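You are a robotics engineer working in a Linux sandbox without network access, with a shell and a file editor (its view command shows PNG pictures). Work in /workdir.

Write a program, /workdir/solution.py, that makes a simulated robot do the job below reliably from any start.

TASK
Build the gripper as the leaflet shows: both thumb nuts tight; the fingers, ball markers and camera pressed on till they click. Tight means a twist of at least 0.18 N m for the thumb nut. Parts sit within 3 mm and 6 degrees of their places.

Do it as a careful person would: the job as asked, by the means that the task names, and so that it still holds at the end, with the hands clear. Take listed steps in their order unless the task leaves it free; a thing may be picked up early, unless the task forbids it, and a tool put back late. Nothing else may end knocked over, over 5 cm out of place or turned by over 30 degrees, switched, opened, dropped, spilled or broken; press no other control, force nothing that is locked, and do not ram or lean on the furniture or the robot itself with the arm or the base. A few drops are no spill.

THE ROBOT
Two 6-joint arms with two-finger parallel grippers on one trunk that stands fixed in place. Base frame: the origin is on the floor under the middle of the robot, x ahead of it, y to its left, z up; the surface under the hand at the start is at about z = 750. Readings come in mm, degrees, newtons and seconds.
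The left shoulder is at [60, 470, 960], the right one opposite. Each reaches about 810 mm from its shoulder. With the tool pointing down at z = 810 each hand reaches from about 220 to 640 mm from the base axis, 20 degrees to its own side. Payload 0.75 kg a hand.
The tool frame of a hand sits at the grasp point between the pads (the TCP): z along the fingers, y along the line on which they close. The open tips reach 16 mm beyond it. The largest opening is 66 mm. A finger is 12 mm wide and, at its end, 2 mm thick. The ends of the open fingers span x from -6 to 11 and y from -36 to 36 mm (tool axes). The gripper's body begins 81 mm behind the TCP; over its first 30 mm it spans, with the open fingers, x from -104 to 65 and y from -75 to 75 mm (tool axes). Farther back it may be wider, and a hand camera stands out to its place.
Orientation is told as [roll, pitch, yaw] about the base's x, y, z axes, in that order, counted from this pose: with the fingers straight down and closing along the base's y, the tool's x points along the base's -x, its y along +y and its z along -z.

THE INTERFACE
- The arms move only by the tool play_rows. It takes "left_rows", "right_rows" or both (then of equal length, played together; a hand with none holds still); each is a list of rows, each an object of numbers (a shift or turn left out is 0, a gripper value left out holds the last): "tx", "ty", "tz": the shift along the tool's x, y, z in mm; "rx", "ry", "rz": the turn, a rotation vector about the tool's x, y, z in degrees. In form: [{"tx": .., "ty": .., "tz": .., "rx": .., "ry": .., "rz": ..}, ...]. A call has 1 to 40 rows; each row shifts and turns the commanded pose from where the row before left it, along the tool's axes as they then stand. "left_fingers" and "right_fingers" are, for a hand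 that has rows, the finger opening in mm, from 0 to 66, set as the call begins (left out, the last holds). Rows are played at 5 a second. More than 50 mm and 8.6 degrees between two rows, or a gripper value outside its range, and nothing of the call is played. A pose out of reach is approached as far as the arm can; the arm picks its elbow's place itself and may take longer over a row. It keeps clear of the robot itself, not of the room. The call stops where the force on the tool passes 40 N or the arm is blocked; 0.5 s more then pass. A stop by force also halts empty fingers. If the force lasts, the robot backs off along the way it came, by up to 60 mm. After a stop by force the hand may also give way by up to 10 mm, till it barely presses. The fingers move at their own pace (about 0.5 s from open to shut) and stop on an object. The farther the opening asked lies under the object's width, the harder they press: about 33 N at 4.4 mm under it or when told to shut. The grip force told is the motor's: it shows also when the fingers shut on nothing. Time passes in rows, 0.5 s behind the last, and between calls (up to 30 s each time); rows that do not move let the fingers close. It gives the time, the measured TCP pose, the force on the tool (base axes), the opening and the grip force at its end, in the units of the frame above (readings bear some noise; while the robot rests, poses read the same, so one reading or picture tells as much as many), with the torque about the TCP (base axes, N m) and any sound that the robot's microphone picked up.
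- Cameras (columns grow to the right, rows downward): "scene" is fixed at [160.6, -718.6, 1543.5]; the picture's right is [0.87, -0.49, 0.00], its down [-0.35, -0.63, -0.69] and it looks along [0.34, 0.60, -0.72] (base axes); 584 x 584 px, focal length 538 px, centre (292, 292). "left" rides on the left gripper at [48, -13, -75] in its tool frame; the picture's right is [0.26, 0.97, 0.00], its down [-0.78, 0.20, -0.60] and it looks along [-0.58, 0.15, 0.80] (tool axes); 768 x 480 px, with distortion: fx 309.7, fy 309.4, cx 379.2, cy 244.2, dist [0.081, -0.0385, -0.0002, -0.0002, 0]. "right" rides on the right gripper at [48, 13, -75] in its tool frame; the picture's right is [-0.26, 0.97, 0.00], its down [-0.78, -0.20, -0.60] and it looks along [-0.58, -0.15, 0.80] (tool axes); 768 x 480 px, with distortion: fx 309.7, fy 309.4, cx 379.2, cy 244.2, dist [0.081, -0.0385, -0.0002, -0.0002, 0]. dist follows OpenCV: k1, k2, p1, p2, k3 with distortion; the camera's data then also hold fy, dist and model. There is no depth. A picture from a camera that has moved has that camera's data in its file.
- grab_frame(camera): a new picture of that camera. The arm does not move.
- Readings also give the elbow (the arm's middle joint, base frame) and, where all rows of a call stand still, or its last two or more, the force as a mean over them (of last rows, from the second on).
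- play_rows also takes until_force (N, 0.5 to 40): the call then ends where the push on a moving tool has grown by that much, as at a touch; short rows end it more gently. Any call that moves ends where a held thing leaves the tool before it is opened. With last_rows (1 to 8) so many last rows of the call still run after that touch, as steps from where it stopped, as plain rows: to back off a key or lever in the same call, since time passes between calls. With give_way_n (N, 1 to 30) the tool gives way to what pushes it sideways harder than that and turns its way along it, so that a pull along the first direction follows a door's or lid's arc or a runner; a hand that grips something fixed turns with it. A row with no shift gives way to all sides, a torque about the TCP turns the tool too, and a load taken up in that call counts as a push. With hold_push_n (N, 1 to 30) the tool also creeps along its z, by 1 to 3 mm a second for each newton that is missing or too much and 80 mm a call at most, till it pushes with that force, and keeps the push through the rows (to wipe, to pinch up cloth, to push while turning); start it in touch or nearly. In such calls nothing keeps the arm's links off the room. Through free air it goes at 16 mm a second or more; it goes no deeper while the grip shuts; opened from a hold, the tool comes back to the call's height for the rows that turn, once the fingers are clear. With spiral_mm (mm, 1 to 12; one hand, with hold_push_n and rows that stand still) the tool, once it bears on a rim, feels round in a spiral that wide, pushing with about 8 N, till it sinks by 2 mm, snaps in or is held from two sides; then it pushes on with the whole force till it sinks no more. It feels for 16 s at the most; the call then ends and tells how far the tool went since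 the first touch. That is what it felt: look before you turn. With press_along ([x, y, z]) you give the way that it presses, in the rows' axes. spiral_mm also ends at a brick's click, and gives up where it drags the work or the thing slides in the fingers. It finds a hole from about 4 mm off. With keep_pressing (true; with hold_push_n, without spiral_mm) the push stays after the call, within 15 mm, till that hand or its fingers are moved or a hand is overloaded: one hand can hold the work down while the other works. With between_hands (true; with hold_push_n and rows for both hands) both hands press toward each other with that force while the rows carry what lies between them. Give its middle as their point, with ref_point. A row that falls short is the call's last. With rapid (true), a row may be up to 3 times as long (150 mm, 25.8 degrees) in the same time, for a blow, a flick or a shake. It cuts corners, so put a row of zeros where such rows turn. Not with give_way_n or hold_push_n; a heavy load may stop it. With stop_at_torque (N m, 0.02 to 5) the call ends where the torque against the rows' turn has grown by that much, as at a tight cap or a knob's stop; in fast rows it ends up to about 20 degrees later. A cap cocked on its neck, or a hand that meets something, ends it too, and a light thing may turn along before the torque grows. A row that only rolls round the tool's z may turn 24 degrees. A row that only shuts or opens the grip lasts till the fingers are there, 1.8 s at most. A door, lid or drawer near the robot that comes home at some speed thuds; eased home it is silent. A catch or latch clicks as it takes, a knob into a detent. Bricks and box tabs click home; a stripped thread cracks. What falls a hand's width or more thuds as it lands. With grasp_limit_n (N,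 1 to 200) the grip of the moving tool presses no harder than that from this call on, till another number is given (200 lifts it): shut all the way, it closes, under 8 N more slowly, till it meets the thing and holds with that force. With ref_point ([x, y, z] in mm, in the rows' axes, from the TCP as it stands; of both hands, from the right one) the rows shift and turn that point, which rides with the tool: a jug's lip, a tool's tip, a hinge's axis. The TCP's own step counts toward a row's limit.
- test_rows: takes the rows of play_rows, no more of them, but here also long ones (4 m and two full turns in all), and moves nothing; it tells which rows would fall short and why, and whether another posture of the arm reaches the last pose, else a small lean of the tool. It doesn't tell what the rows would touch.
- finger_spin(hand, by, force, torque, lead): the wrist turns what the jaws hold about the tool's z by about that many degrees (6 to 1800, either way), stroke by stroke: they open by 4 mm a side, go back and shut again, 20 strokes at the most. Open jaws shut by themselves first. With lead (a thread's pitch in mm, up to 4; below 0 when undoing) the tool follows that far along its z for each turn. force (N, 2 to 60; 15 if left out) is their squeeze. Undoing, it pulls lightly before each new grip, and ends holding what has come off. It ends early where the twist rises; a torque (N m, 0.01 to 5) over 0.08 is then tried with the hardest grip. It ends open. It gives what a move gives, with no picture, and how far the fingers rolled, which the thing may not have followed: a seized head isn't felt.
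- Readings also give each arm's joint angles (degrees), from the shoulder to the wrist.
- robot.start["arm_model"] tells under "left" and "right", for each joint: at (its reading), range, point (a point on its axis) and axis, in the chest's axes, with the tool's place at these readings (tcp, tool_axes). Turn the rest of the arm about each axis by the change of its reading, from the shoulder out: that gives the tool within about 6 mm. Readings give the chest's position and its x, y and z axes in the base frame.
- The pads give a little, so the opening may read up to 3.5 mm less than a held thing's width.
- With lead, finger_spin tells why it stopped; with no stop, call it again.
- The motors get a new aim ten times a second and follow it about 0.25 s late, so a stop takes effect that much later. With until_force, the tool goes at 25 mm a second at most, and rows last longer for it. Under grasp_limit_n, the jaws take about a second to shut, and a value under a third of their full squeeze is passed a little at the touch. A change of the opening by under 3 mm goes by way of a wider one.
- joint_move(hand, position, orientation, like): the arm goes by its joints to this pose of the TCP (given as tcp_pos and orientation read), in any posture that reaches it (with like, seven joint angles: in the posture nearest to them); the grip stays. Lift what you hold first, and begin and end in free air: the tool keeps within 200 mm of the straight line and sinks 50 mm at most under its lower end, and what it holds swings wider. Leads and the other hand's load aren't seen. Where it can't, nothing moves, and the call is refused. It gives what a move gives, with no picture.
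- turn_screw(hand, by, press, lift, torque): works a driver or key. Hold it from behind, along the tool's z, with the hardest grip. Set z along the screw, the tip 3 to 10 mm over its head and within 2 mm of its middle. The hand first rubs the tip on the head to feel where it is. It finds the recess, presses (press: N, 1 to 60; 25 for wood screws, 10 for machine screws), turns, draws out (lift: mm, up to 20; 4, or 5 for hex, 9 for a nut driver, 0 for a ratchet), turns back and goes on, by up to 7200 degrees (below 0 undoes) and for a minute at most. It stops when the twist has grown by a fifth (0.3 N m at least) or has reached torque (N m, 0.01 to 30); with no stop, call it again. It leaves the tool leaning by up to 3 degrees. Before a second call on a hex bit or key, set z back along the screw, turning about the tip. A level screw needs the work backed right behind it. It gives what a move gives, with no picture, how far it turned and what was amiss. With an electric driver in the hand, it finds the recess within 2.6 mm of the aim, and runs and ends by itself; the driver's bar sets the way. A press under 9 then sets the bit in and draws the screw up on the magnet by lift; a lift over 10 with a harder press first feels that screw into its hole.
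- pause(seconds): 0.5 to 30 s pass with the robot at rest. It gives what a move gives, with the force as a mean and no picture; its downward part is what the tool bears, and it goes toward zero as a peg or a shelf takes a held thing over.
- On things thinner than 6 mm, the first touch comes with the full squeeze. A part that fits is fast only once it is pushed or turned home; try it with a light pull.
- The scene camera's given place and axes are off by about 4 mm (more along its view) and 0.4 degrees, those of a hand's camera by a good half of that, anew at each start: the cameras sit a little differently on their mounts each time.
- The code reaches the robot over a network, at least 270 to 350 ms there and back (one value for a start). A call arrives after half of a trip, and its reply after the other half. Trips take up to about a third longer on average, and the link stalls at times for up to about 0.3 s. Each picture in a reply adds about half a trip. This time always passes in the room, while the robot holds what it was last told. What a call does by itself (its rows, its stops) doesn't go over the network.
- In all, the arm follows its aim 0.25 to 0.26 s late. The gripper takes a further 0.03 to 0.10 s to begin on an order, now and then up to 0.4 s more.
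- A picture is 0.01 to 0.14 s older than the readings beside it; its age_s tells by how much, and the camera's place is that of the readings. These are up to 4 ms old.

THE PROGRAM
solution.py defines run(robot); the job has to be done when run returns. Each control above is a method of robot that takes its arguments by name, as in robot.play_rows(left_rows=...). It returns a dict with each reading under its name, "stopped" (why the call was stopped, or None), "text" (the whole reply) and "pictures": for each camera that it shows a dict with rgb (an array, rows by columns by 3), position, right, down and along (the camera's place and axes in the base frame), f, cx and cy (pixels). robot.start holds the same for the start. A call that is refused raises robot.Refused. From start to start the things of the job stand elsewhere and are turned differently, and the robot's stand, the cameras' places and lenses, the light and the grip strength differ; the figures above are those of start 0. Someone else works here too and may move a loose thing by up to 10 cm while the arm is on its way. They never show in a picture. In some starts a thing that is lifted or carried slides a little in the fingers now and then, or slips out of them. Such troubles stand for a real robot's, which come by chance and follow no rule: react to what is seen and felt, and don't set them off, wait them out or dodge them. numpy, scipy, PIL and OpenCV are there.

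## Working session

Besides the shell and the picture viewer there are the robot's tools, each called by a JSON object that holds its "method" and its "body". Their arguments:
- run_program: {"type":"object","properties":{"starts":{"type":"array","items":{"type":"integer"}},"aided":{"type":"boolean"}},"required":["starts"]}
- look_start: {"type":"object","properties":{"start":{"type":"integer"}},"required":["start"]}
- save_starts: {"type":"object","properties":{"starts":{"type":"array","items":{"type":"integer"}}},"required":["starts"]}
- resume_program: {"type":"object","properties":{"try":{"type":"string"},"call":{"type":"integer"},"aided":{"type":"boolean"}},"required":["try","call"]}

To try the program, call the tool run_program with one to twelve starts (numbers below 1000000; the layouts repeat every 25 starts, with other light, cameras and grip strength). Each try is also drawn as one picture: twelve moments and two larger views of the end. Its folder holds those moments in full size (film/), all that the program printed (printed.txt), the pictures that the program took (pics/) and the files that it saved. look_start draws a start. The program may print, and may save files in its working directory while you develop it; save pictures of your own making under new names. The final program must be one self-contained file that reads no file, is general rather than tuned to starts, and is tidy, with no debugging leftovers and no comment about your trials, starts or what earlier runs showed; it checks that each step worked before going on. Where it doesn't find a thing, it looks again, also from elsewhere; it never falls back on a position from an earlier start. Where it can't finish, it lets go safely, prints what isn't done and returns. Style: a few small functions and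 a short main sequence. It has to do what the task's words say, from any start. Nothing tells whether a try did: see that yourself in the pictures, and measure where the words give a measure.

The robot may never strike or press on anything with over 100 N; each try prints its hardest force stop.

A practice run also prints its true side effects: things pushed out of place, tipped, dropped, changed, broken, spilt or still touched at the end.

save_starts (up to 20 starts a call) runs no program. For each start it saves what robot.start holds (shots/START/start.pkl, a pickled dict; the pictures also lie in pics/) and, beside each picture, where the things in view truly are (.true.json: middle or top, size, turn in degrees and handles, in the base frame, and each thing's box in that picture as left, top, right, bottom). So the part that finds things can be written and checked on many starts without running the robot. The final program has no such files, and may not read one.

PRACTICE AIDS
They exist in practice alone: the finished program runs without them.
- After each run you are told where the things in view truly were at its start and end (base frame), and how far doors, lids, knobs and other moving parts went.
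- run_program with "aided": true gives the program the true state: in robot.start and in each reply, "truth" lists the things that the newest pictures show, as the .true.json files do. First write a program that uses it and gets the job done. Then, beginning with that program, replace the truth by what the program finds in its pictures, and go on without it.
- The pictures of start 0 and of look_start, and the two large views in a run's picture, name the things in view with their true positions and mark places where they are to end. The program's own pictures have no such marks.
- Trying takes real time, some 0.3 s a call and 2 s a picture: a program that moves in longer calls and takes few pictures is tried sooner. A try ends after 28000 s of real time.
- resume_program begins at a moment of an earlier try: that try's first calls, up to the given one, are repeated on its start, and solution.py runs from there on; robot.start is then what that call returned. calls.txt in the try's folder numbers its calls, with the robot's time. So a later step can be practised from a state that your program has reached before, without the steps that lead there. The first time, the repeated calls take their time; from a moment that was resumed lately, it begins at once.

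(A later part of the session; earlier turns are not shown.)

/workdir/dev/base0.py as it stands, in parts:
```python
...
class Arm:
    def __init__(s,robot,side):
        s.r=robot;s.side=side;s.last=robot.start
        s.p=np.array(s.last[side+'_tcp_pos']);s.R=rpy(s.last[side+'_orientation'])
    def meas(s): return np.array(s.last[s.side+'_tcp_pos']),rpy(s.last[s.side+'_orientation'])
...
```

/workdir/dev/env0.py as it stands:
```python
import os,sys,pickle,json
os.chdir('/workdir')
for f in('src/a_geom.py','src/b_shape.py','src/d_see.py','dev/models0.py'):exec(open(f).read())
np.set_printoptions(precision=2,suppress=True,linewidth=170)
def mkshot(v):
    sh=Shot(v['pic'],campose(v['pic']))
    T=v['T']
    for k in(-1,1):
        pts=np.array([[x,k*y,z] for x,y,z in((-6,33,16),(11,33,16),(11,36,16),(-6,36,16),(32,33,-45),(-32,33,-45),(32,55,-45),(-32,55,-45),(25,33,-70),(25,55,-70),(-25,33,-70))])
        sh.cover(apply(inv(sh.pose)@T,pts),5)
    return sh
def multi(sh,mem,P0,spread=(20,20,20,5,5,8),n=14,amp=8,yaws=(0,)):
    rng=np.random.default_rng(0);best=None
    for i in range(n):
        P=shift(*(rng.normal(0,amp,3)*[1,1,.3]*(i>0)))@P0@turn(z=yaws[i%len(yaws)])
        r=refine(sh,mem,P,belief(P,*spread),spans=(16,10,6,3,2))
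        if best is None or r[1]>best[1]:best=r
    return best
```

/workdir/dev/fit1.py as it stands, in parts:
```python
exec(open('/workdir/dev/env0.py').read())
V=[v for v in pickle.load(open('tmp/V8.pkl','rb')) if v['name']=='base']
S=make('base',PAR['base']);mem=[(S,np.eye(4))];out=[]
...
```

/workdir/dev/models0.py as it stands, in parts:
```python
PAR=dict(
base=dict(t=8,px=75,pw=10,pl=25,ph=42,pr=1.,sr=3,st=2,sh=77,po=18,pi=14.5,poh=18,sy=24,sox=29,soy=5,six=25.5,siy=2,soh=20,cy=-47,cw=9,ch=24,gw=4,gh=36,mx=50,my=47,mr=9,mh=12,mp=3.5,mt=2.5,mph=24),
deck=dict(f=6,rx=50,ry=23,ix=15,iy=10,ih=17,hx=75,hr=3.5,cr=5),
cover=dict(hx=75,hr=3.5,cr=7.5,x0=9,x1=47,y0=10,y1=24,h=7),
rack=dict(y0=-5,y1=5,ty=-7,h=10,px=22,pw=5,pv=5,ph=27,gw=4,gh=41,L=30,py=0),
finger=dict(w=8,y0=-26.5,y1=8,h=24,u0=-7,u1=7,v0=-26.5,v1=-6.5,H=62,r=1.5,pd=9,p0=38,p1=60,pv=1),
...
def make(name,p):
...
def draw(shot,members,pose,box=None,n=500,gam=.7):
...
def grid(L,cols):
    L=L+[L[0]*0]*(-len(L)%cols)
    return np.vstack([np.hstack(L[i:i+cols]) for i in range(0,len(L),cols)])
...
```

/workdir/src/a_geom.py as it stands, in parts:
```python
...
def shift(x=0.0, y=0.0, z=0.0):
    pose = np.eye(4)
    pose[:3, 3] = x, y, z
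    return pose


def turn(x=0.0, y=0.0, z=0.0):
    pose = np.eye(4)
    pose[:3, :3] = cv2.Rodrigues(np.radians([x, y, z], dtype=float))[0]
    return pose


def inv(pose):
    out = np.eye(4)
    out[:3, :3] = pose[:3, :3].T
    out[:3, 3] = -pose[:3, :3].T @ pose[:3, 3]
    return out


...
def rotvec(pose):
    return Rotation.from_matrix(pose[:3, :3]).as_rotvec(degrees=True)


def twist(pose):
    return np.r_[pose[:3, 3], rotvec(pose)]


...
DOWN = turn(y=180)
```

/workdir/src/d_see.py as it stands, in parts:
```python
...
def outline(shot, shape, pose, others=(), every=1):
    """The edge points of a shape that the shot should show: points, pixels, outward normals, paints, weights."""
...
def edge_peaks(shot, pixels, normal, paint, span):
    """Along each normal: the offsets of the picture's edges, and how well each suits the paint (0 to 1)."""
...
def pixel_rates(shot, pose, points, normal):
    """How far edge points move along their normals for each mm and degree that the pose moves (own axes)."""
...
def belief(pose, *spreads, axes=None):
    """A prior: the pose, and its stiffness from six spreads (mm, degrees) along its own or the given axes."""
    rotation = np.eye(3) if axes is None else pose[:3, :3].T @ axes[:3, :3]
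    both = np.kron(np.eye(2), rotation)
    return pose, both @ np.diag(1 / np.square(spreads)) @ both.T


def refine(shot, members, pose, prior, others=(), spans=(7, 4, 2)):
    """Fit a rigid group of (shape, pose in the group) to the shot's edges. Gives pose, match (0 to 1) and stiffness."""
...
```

View /workdir/tmp/o.png

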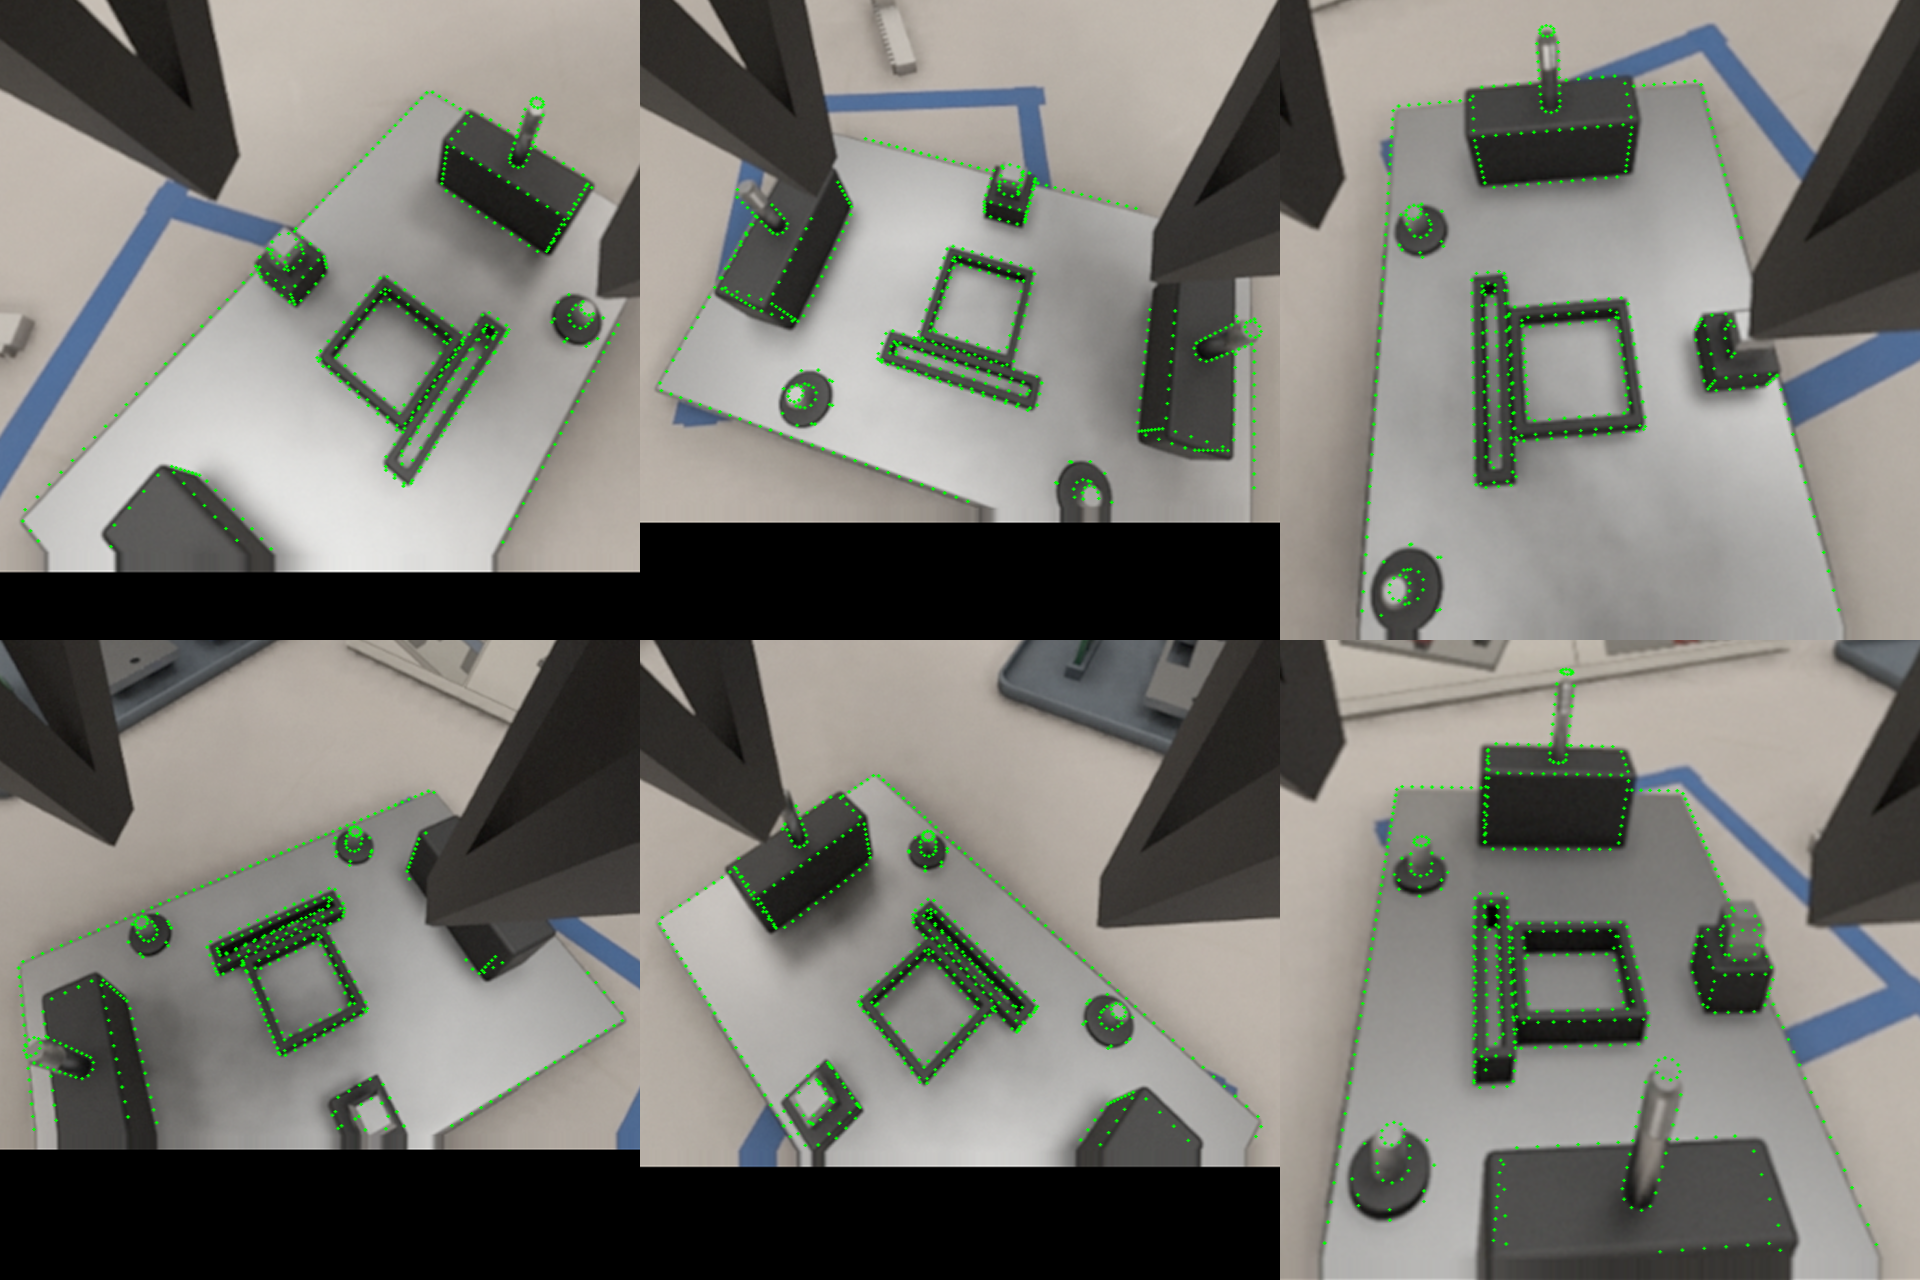

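```bash
cd /workdir && cat > dev/fitdim.py <<'E'
exec(open('/workdir/dev/env0.py').read())
import types
def views(name):
    V=[v for v in pickle.load(open('tmp/V8.pkl','rb')) if v['name']==name]
    if name in('pinion','motor'):
        V+=[v for v in pickle.load(open('tmp/V7.pkl','rb')) if v['name']==name]
        for v in V:
            if 'T' not in v:
                r=v['read'];T=shift(*r[v['side']+'_tcp_pos']);T[:3,:3]=Rotation.from_euler('xyz',r[v['side']+'_orientation'],degrees=True).as_matrix();v['T']=T@DOWN
    return V
def flat(S,d):  # model with same sample topology
    return S
def fit(name,free,par,yaws=(0,),iters=5,thr=.35,show=(0,1,2,3,4,5),n=420):
    V=views(name);S=make(name,par);D=[]
    for v in V:
        sh=mkshot(v);t=v['truth'];P0=shift(*t['centre'])@turn(z=t['yaw'])@shift(*-S.middle)
        P,m,_=multi(sh,[(S,np.eye(4))],P0,yaws=yaws,spread=(20,20,8,3,3,6),n=16)
        D.append([sh,P,m,P0,v])
    print(name,'match',np.array([d[2] for d in D]))
    D=[d for d in D if d[2]>thr]
    for it in range(iters):
        S=make(name,par);H=np.eye(len(free))/1.5**2;g=np.zeros(len(free));dP=[]
        from scipy.spatial import cKDTree
        Sk=[make(name,{**par,k:par[k]+1e-3}) for k in free]
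        for d in D:
            sh=d[0];pr=belief(d[3],20,20,8,3,3,6)
            d[1],d[2],_=refine(sh,[(S,np.eye(4))],d[1],pr,spans=(4,2));P=d[1]
            pts,px,nr,pa,w=outline(sh,S,P);span=5 if it<2 else 3;wid=[2.5,1.8,1.2,1,.8][min(it,4)]
            off,ft=edge_peaks(sh,px,nr,pa,span);near=ft*np.exp(-.5*(off/wid)**2);tot=near.sum(1);tr=w*tot/(tot+.15)/2;y=(near*off).sum(1)/(tot+1e-9)
            J=pixel_rates(sh,P,pts,nr);K=[]
            for s2 in Sk:
                p2=outline(sh,s2,P)[0];dist,i=cKDTree(p2).query(pts)
                mv=(p2[i]-pts)/1e-3*(dist<5e-3)[:,None];K.append((J[:,:3]*mv).sum(1))
            K=np.array(K).T;A=J.T@(J*tr[:,None])+pr[1];B=J.T@(K*tr[:,None]);b=J.T@(tr*y)-pr[1]@twist(inv(pr[0])@P)
            H+=K.T@(K*tr[:,None])-B.T@np.linalg.solve(A,B);g+=K.T@(tr*y)-B.T@np.linalg.solve(A,b)
        st=np.linalg.solve(H,g)
        for k,s in zip(free,st):par[k]=par[k]+s*1.3+1e-5
    print({k:(round(float(par[k]),2),round(float(e),2)) for k,e in zip(free,np.sqrt(np.diag(np.linalg.inv(H))))},'match',np.mean([d[2] for d in D]).round(2))
    S=make(name,par)
    ims=[draw(D[i%len(D)][0],[(S,np.eye(4))],D[i%len(D)][1],n=n) for i in show]
    return D,ims
if __name__=='__main__':
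    par={k:v+.0137 for k,v in PAR['base'].items()}
    D,ims=fit('base',[k for k in par if k not in('t','pr')],par,yaws=(0,180),iters=9,show=(9,10,20,21),n=900)
    cv2.imwrite('tmp/o.png',grid(ims,2))
    for sh,P,m,P0,v in D:
        if abs(twist(inv(P0)@P)[5])>90:P0=P0@turn(z=180)
        Tt=P0@inv(P)@v['T']
        print(v['start'],v['side'],round(m,2),'read',v['T'][:3,3],'rot',rotvec(v['T']@inv(DOWN)),'dpos',Tt[:3,3]-v['T'][:3,3],'drot world',rotvec(Tt@inv(v['T'])),'tool',rotvec(inv(v['T'])@Tt))
E
time python3 dev/fitdim.py
```

```text
base match [0.59 0.72 0.51 0.58 0.64 0.69 0.53 0.65 0.58 0.53 0.62 0.65 0.63 0.61 0.66 0.7  0.69 0.57 0.61 0.61 0.56 0.54 0.55 0.58 0.6  0.57 0.48]
{'px': (76.25, 0.05), 'pw': (9.82, 0.03), 'pl': (28.17, 0.04), 'ph': (42.04, 0.08), 'sr': (2.89, 0.03), 'st': (2.05, 0.06), 'sh': (73.97, 0.13), 'po': (17.95, 0.03), 'pi': (15.03, 0.03), 'poh': (18.79, 0.1), 'sy': (23.83, 0.04), 'sox': (28.85, 0.07), 'soy': (5.12, 0.04), 'six': (25.95, 0.15), 'siy': (2.16, 0.04), 'soh': (18.59, 0.11), 'cy': (-46.81, 0.06), 'cw': (9.13, 0.04), 'ch': (26.08, 0.18), 'gw': (5.23, 0.05), 'gh': (38.07, 0.23), 'mx': (50.82, 0.06), 'my': (47.76, 0.06), 'mr': (9.06, 0.06), 'mh': (11.34, 0.18), 'mp': (3.57, 0.07), 'mt': (2.68, 0.06), 'mph': (22.81, 0.16)} match 0.8
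0 right 0.79 read [381.2 -49.6 901.4] rot [ 13.52 -27.14  51.08] dpos [-1.   -8.04 -3.51] drot world [-1.38  0.31  1.2 ] tool [-0.06  1.29 -1.33]
0 right 0.85 read [377.1   8.6 856.3] rot [  -1.45   -1.78 -168.17] dpos [ 3.52 -2.   -0.25] drot world [-1.63  0.05  0.84] tool [-1.61 -0.37 -0.81]
0 right 0.77 read [388.7   1.8 843. ] rot [ 16.21  -5.69 122.15] dpos [ 3.16 -6.23 -2.07] drot world [-1.33  0.22  1.25] tool [-1.17  1.04 -0.95]
0 right 0.77 read [379.5  -4.5 845.5] rot [  5.75 -11.6   52.48] dpos [-0.49 -7.71 -2.48] drot world [-1.52  0.16  1.09] tool [ 0.54  1.31 -1.24]
0 right 0.82 read [370.5  10.4 855.6] rot [ -3.58 -13.88 -17.  ] dpos [-2.43 -4.15 -0.39] drot world [-1.28  0.15  0.83] tool [ 1.02 -0.26 -1.11]
0 right 0.86 read [378.5   3.4 856.6] rot [ -1.71  -0.21 -86.7 ] dpos [-0.51 -0.96 -0.53] drot world [-1.23  0.06  0.97] tool [ 0.11 -1.24 -0.95]
0 right 0.79 read [463.2  -0.8 847.4] rot [  5.97 -11.84  52.39] dpos [ 0.08 -6.56 -2.01] drot world [-1.45  0.35  0.98] tool [ 0.37  1.37 -1.09]
0 left 0.82 read [378.8  73.6 902.5] rot [-12.87 -27.16 -49.58] dpos [-2.71  6.59  2.95] drot world [-2.53  1.74  4.05] tool [ 0.61 -0.86 -4.97]
0 left 0.81 read [382.4  28.4 857.2] rot [ 1.33 -0.25 88.9 ] dpos [-2.7  -1.1   2.63] drot world [-1.36  1.42  3.57] tool [-1.46  1.43 -3.53]
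0 left 0.76 read [371.2  16.2 846.8] rot [  4.59 -13.89  19.47] dpos [-5.54  0.3   0.6 ] drot world [-1.73  1.01  3.71] tool [ 0.34  1.68 -3.86]
0 left 0.8 read [375.1  26.9 847.3] rot [ -5.2  -12.17 -50.43] dpos [-3.12  2.84  2.35] drot world [-1.86  1.2   4.23] tool [ 1.12 -0.64 -4.6 ]
0 left 0.79 read [388.   26.2 856.3] rot [ -16.03   -6.84 -119.77] dpos [0.74 2.2  4.04] drot world [-1.91  1.98  3.82] tool [-0.22 -2.76 -3.81]
0 left 0.81 read [375.3  19.  856.9] rot [  1.61  -2.08 169.77] dpos [-0.83 -0.25  3.3 ] drot world [-1.82  1.8   3.76] tool [-2.19 -1.53 -3.68]
0 left 0.79 read [464.9  24.5 855.8] rot [ -5.93 -12.76 -51.23] dpos [-0.76  3.61  3.29] drot world [-2.1   1.64  3.79] tool [ 1.63 -0.61 -4.3 ]
19 left 0.83 read [500.8 124.2 901.3] rot [  -0.63    0.61 -178.2 ] dpos [ 0.35  0.69 -1.31] drot world [ 2.16 -0.71 -0.07] tool [2.14 0.78 0.05]
19 left 0.85 read [497.6 126.5 891.5] rot [  -0.51    1.93 -108.98] dpos [ 0.82  0.69 -1.7 ] drot world [ 2.06 -0.57 -0.08] tool [0.13 2.14 0.02]
19 left 0.83 read [495.3 128.4 885.4] rot [  0.81   2.31 -38.59] dpos [ 1.77 -0.11 -1.36] drot world [ 2.38 -0.14 -0.17] tool [-1.96  1.38  0.09]
19 left 0.75 read [494.3 126.7 888.2] rot [ 1.8   1.45 31.38] dpos [ 1.43  1.13 -2.34] drot world [ 1.83 -0.64 -0.1 ] tool [-1.23 -1.5   0.03]
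19 left 0.78 read [497.4 123.7 896.6] rot [  1.7    0.09 101.3 ] dpos [ 0.77  0.79 -1.95] drot world [ 2.29 -0.77 -0.13] tool [ 1.21 -2.09  0.07]
19 left 0.8 read [435.4 172.2 892.6] rot [ -9.62 -26.94 -37.03] dpos [-2.01 -0.95 -3.11] drot world [ 1.61 -0.24 -1.24] tool [-0.67  0.81  1.76]
19 left 0.8 read [448.7 150.7 857.4] rot [  1.63   0.   101.6 ] dpos [ 0.91  2.09 -2.47] drot world [ 1.96 -0.64 -0.74] tool [ 1.03 -1.8   0.69]
19 left 0.74 read [441.9 137.4 848.3] rot [  5.88 -13.18  32.08] dpos [ 1.19  0.18 -1.28] drot world [ 1.75 -1.23 -0.75] tool [-0.62 -2.    0.86]
19 left 0.77 read [444.2 150.2 849.7] rot [ -4.14 -12.26 -38.03] dpos [-0.88  0.3  -3.3 ] drot world [ 1.62 -0.46 -0.95] tool [-1.31  0.64  1.27]
19 left 0.76 read [457.3 151.8 856.8] rot [ -14.55   -8.3  -107.46] dpos [-1.5   1.84 -4.62] drot world [ 1.88 -0.01 -0.97] tool [0.78 1.81 0.75]
19 left 0.83 read [445.4 140.6 857.1] rot [  -2.04    1.35 -177.49] dpos [ 0.36  1.79 -2.17] drot world [ 2.12 -0.49 -0.78] tool [2.12 0.6  0.72]
19 left 0.77 read [525.7 119.3 854.4] rot [ -4.45 -12.81 -39.01] dpos [ 1.19 -0.69 -2.79] drot world [ 1.96  0.05 -0.69] tool [-1.29  1.27  1.01]
19 left 0.77 read [525.8 106.6 854.3] rot [  5.34 -13.54  31.12] dpos [ 1.68 -0.38 -0.8 ] drot world [ 1.79 -1.04 -0.08] tool [-0.94 -1.83  0.27]
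real	0m27.415s
user	0m27.460s
sys	0m0.252s
```

View /workdir/tmp/o.png

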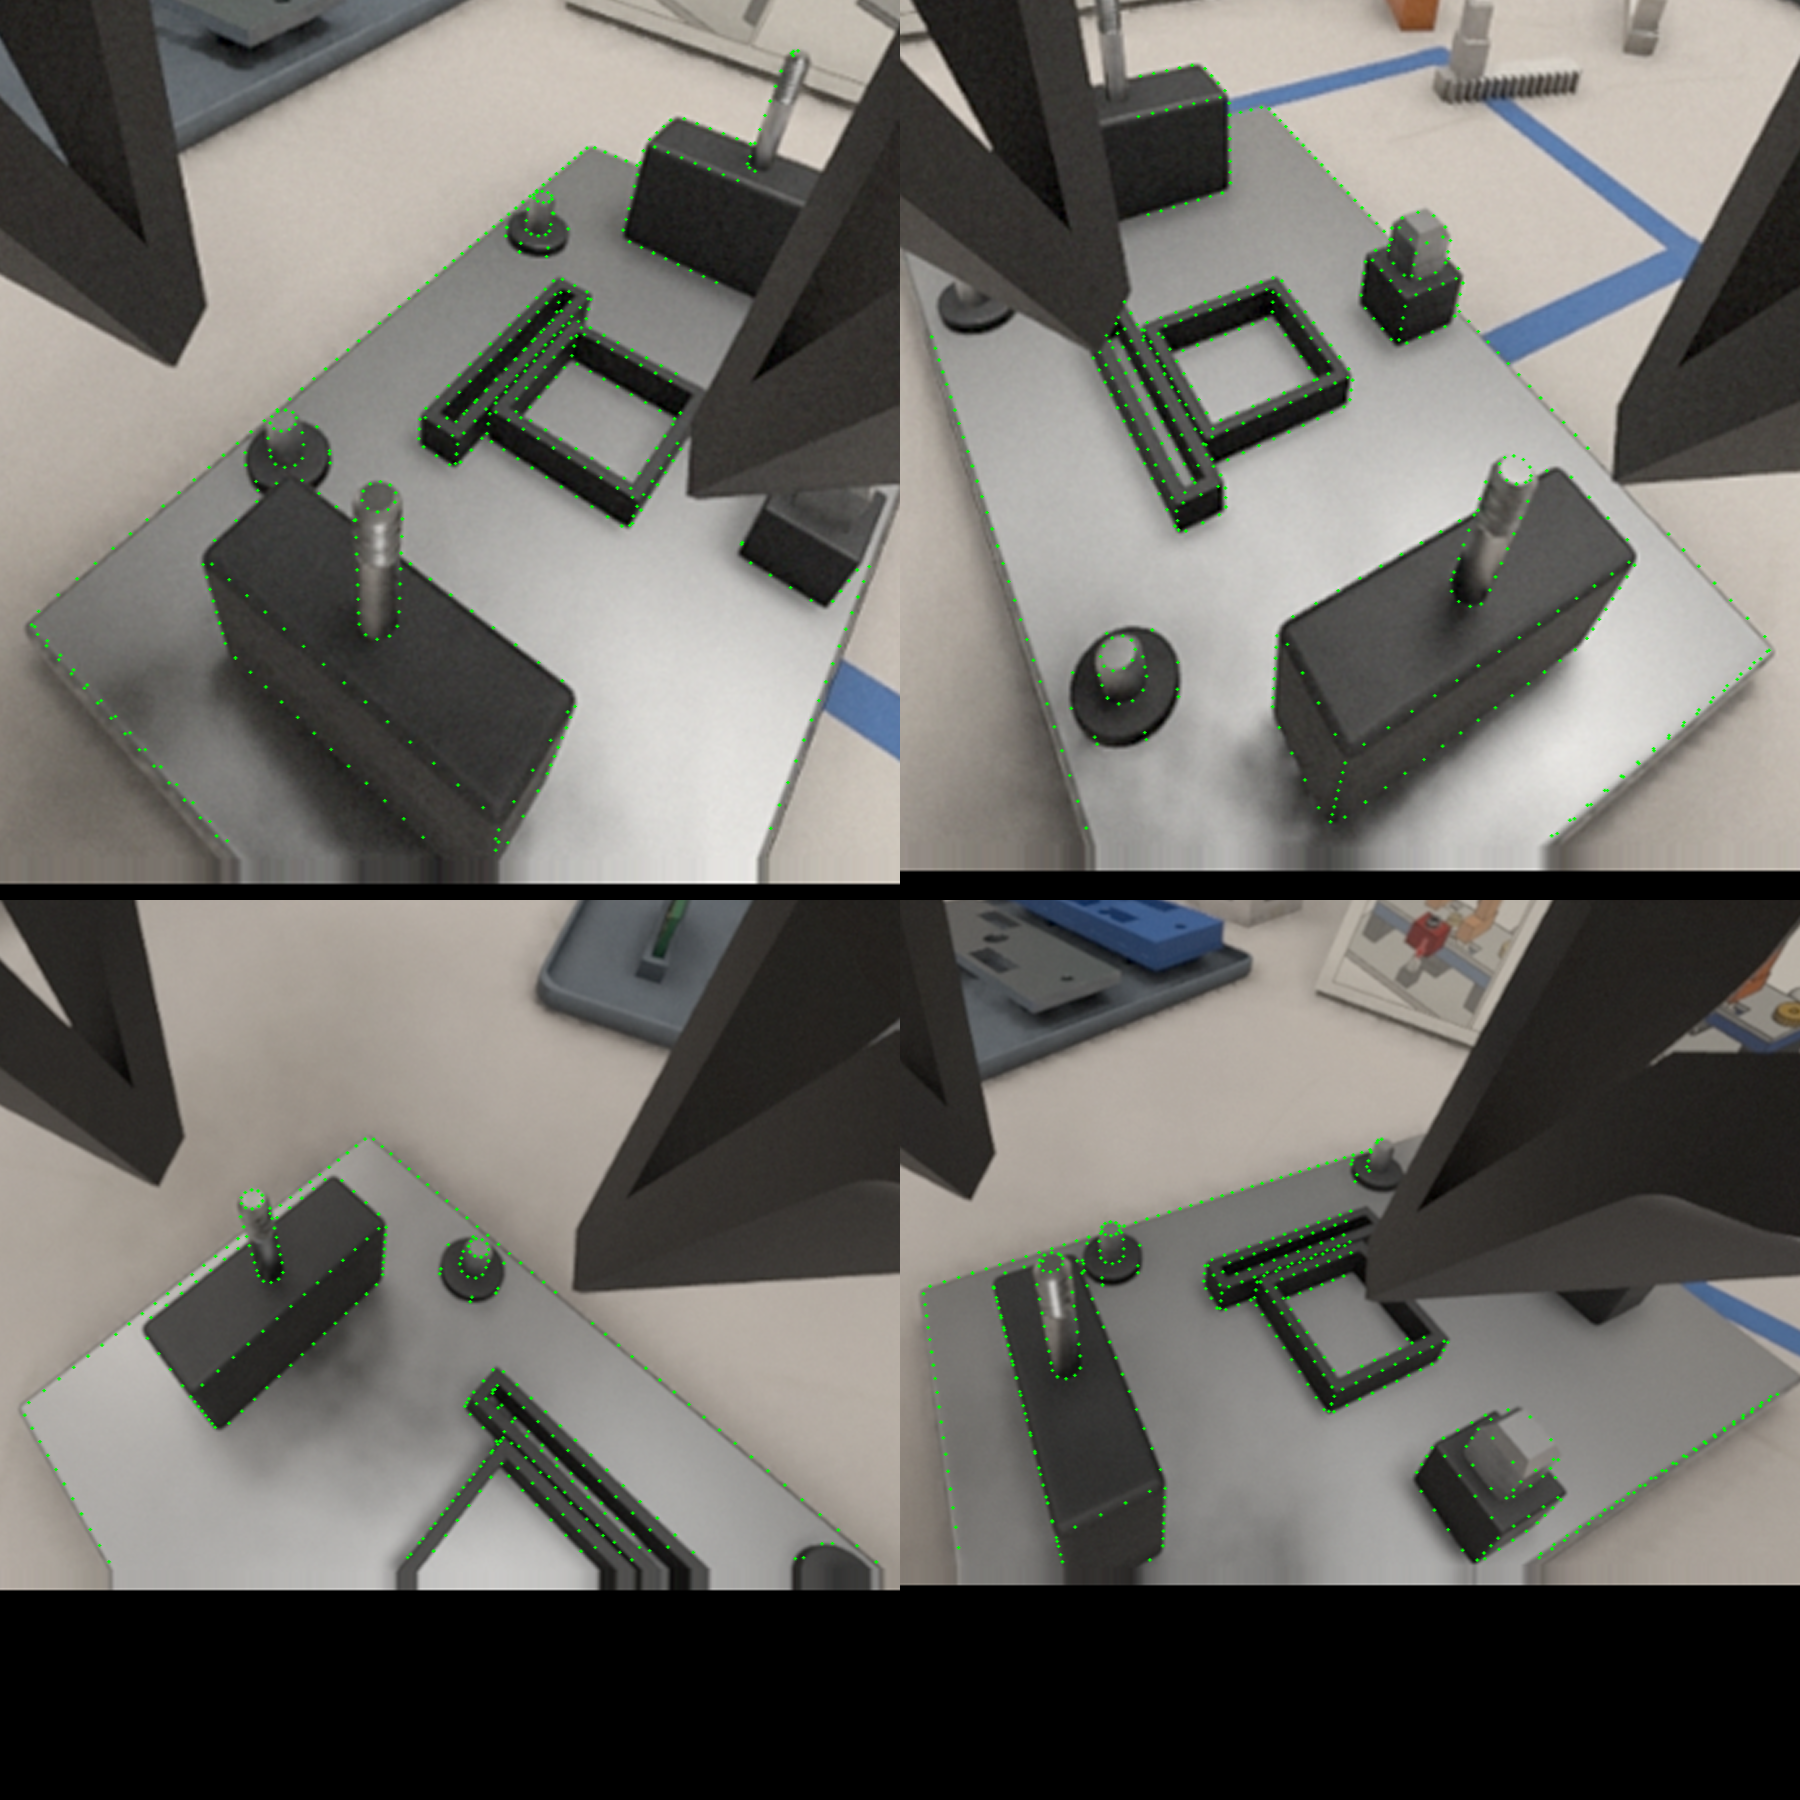

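```bash
cd /workdir; ls; ls src dev tmp runs; wc -l src/*.py dev/*.py
```

```text
dev
pics
runs
shots
solution.py
src
start0
tmp
dev:
base0.py
crops.py
env0.py
fit1.py
fitdim.py
kin.py
kin0.py
lay.py
leaf.py
models0.py
old_arm.py

runs:
002_start1
004_start0
005_start0
006_start0
006_start25
006_start50
006_start75
007_start0
007_start12
007_start19
007_start2
008_start0
008_start1
008_start17
008_start19
008_start2

src:
a_geom.py
b_shape.py
d_see.py

tmp:
V7.pkl
V8.pkl
c_base.png
c_board.png
c_camera.png
c_cover.png
c_deck.png
c_finger.png
c_hand.png
c_marker.png
c_motor.png
c_nut.png
c_pinion.png
c_rack.png
l1.png
l2.png
log.txt
m1.png
m2.png
m3.png
o.png
scenes0.png
scenes1.png
scenes2.png
   69 src/a_geom.py
  124 src/b_shape.py
  137 src/d_see.py
   29 dev/base0.py
   27 dev/crops.py
   18 dev/env0.py
    8 dev/fit1.py
   49 dev/fitdim.py
   34 dev/kin.py
   17 dev/kin0.py
   17 dev/lay.py
   18 dev/leaf.py
   67 dev/models0.py
   57 dev/old_arm.py
  671 total
```

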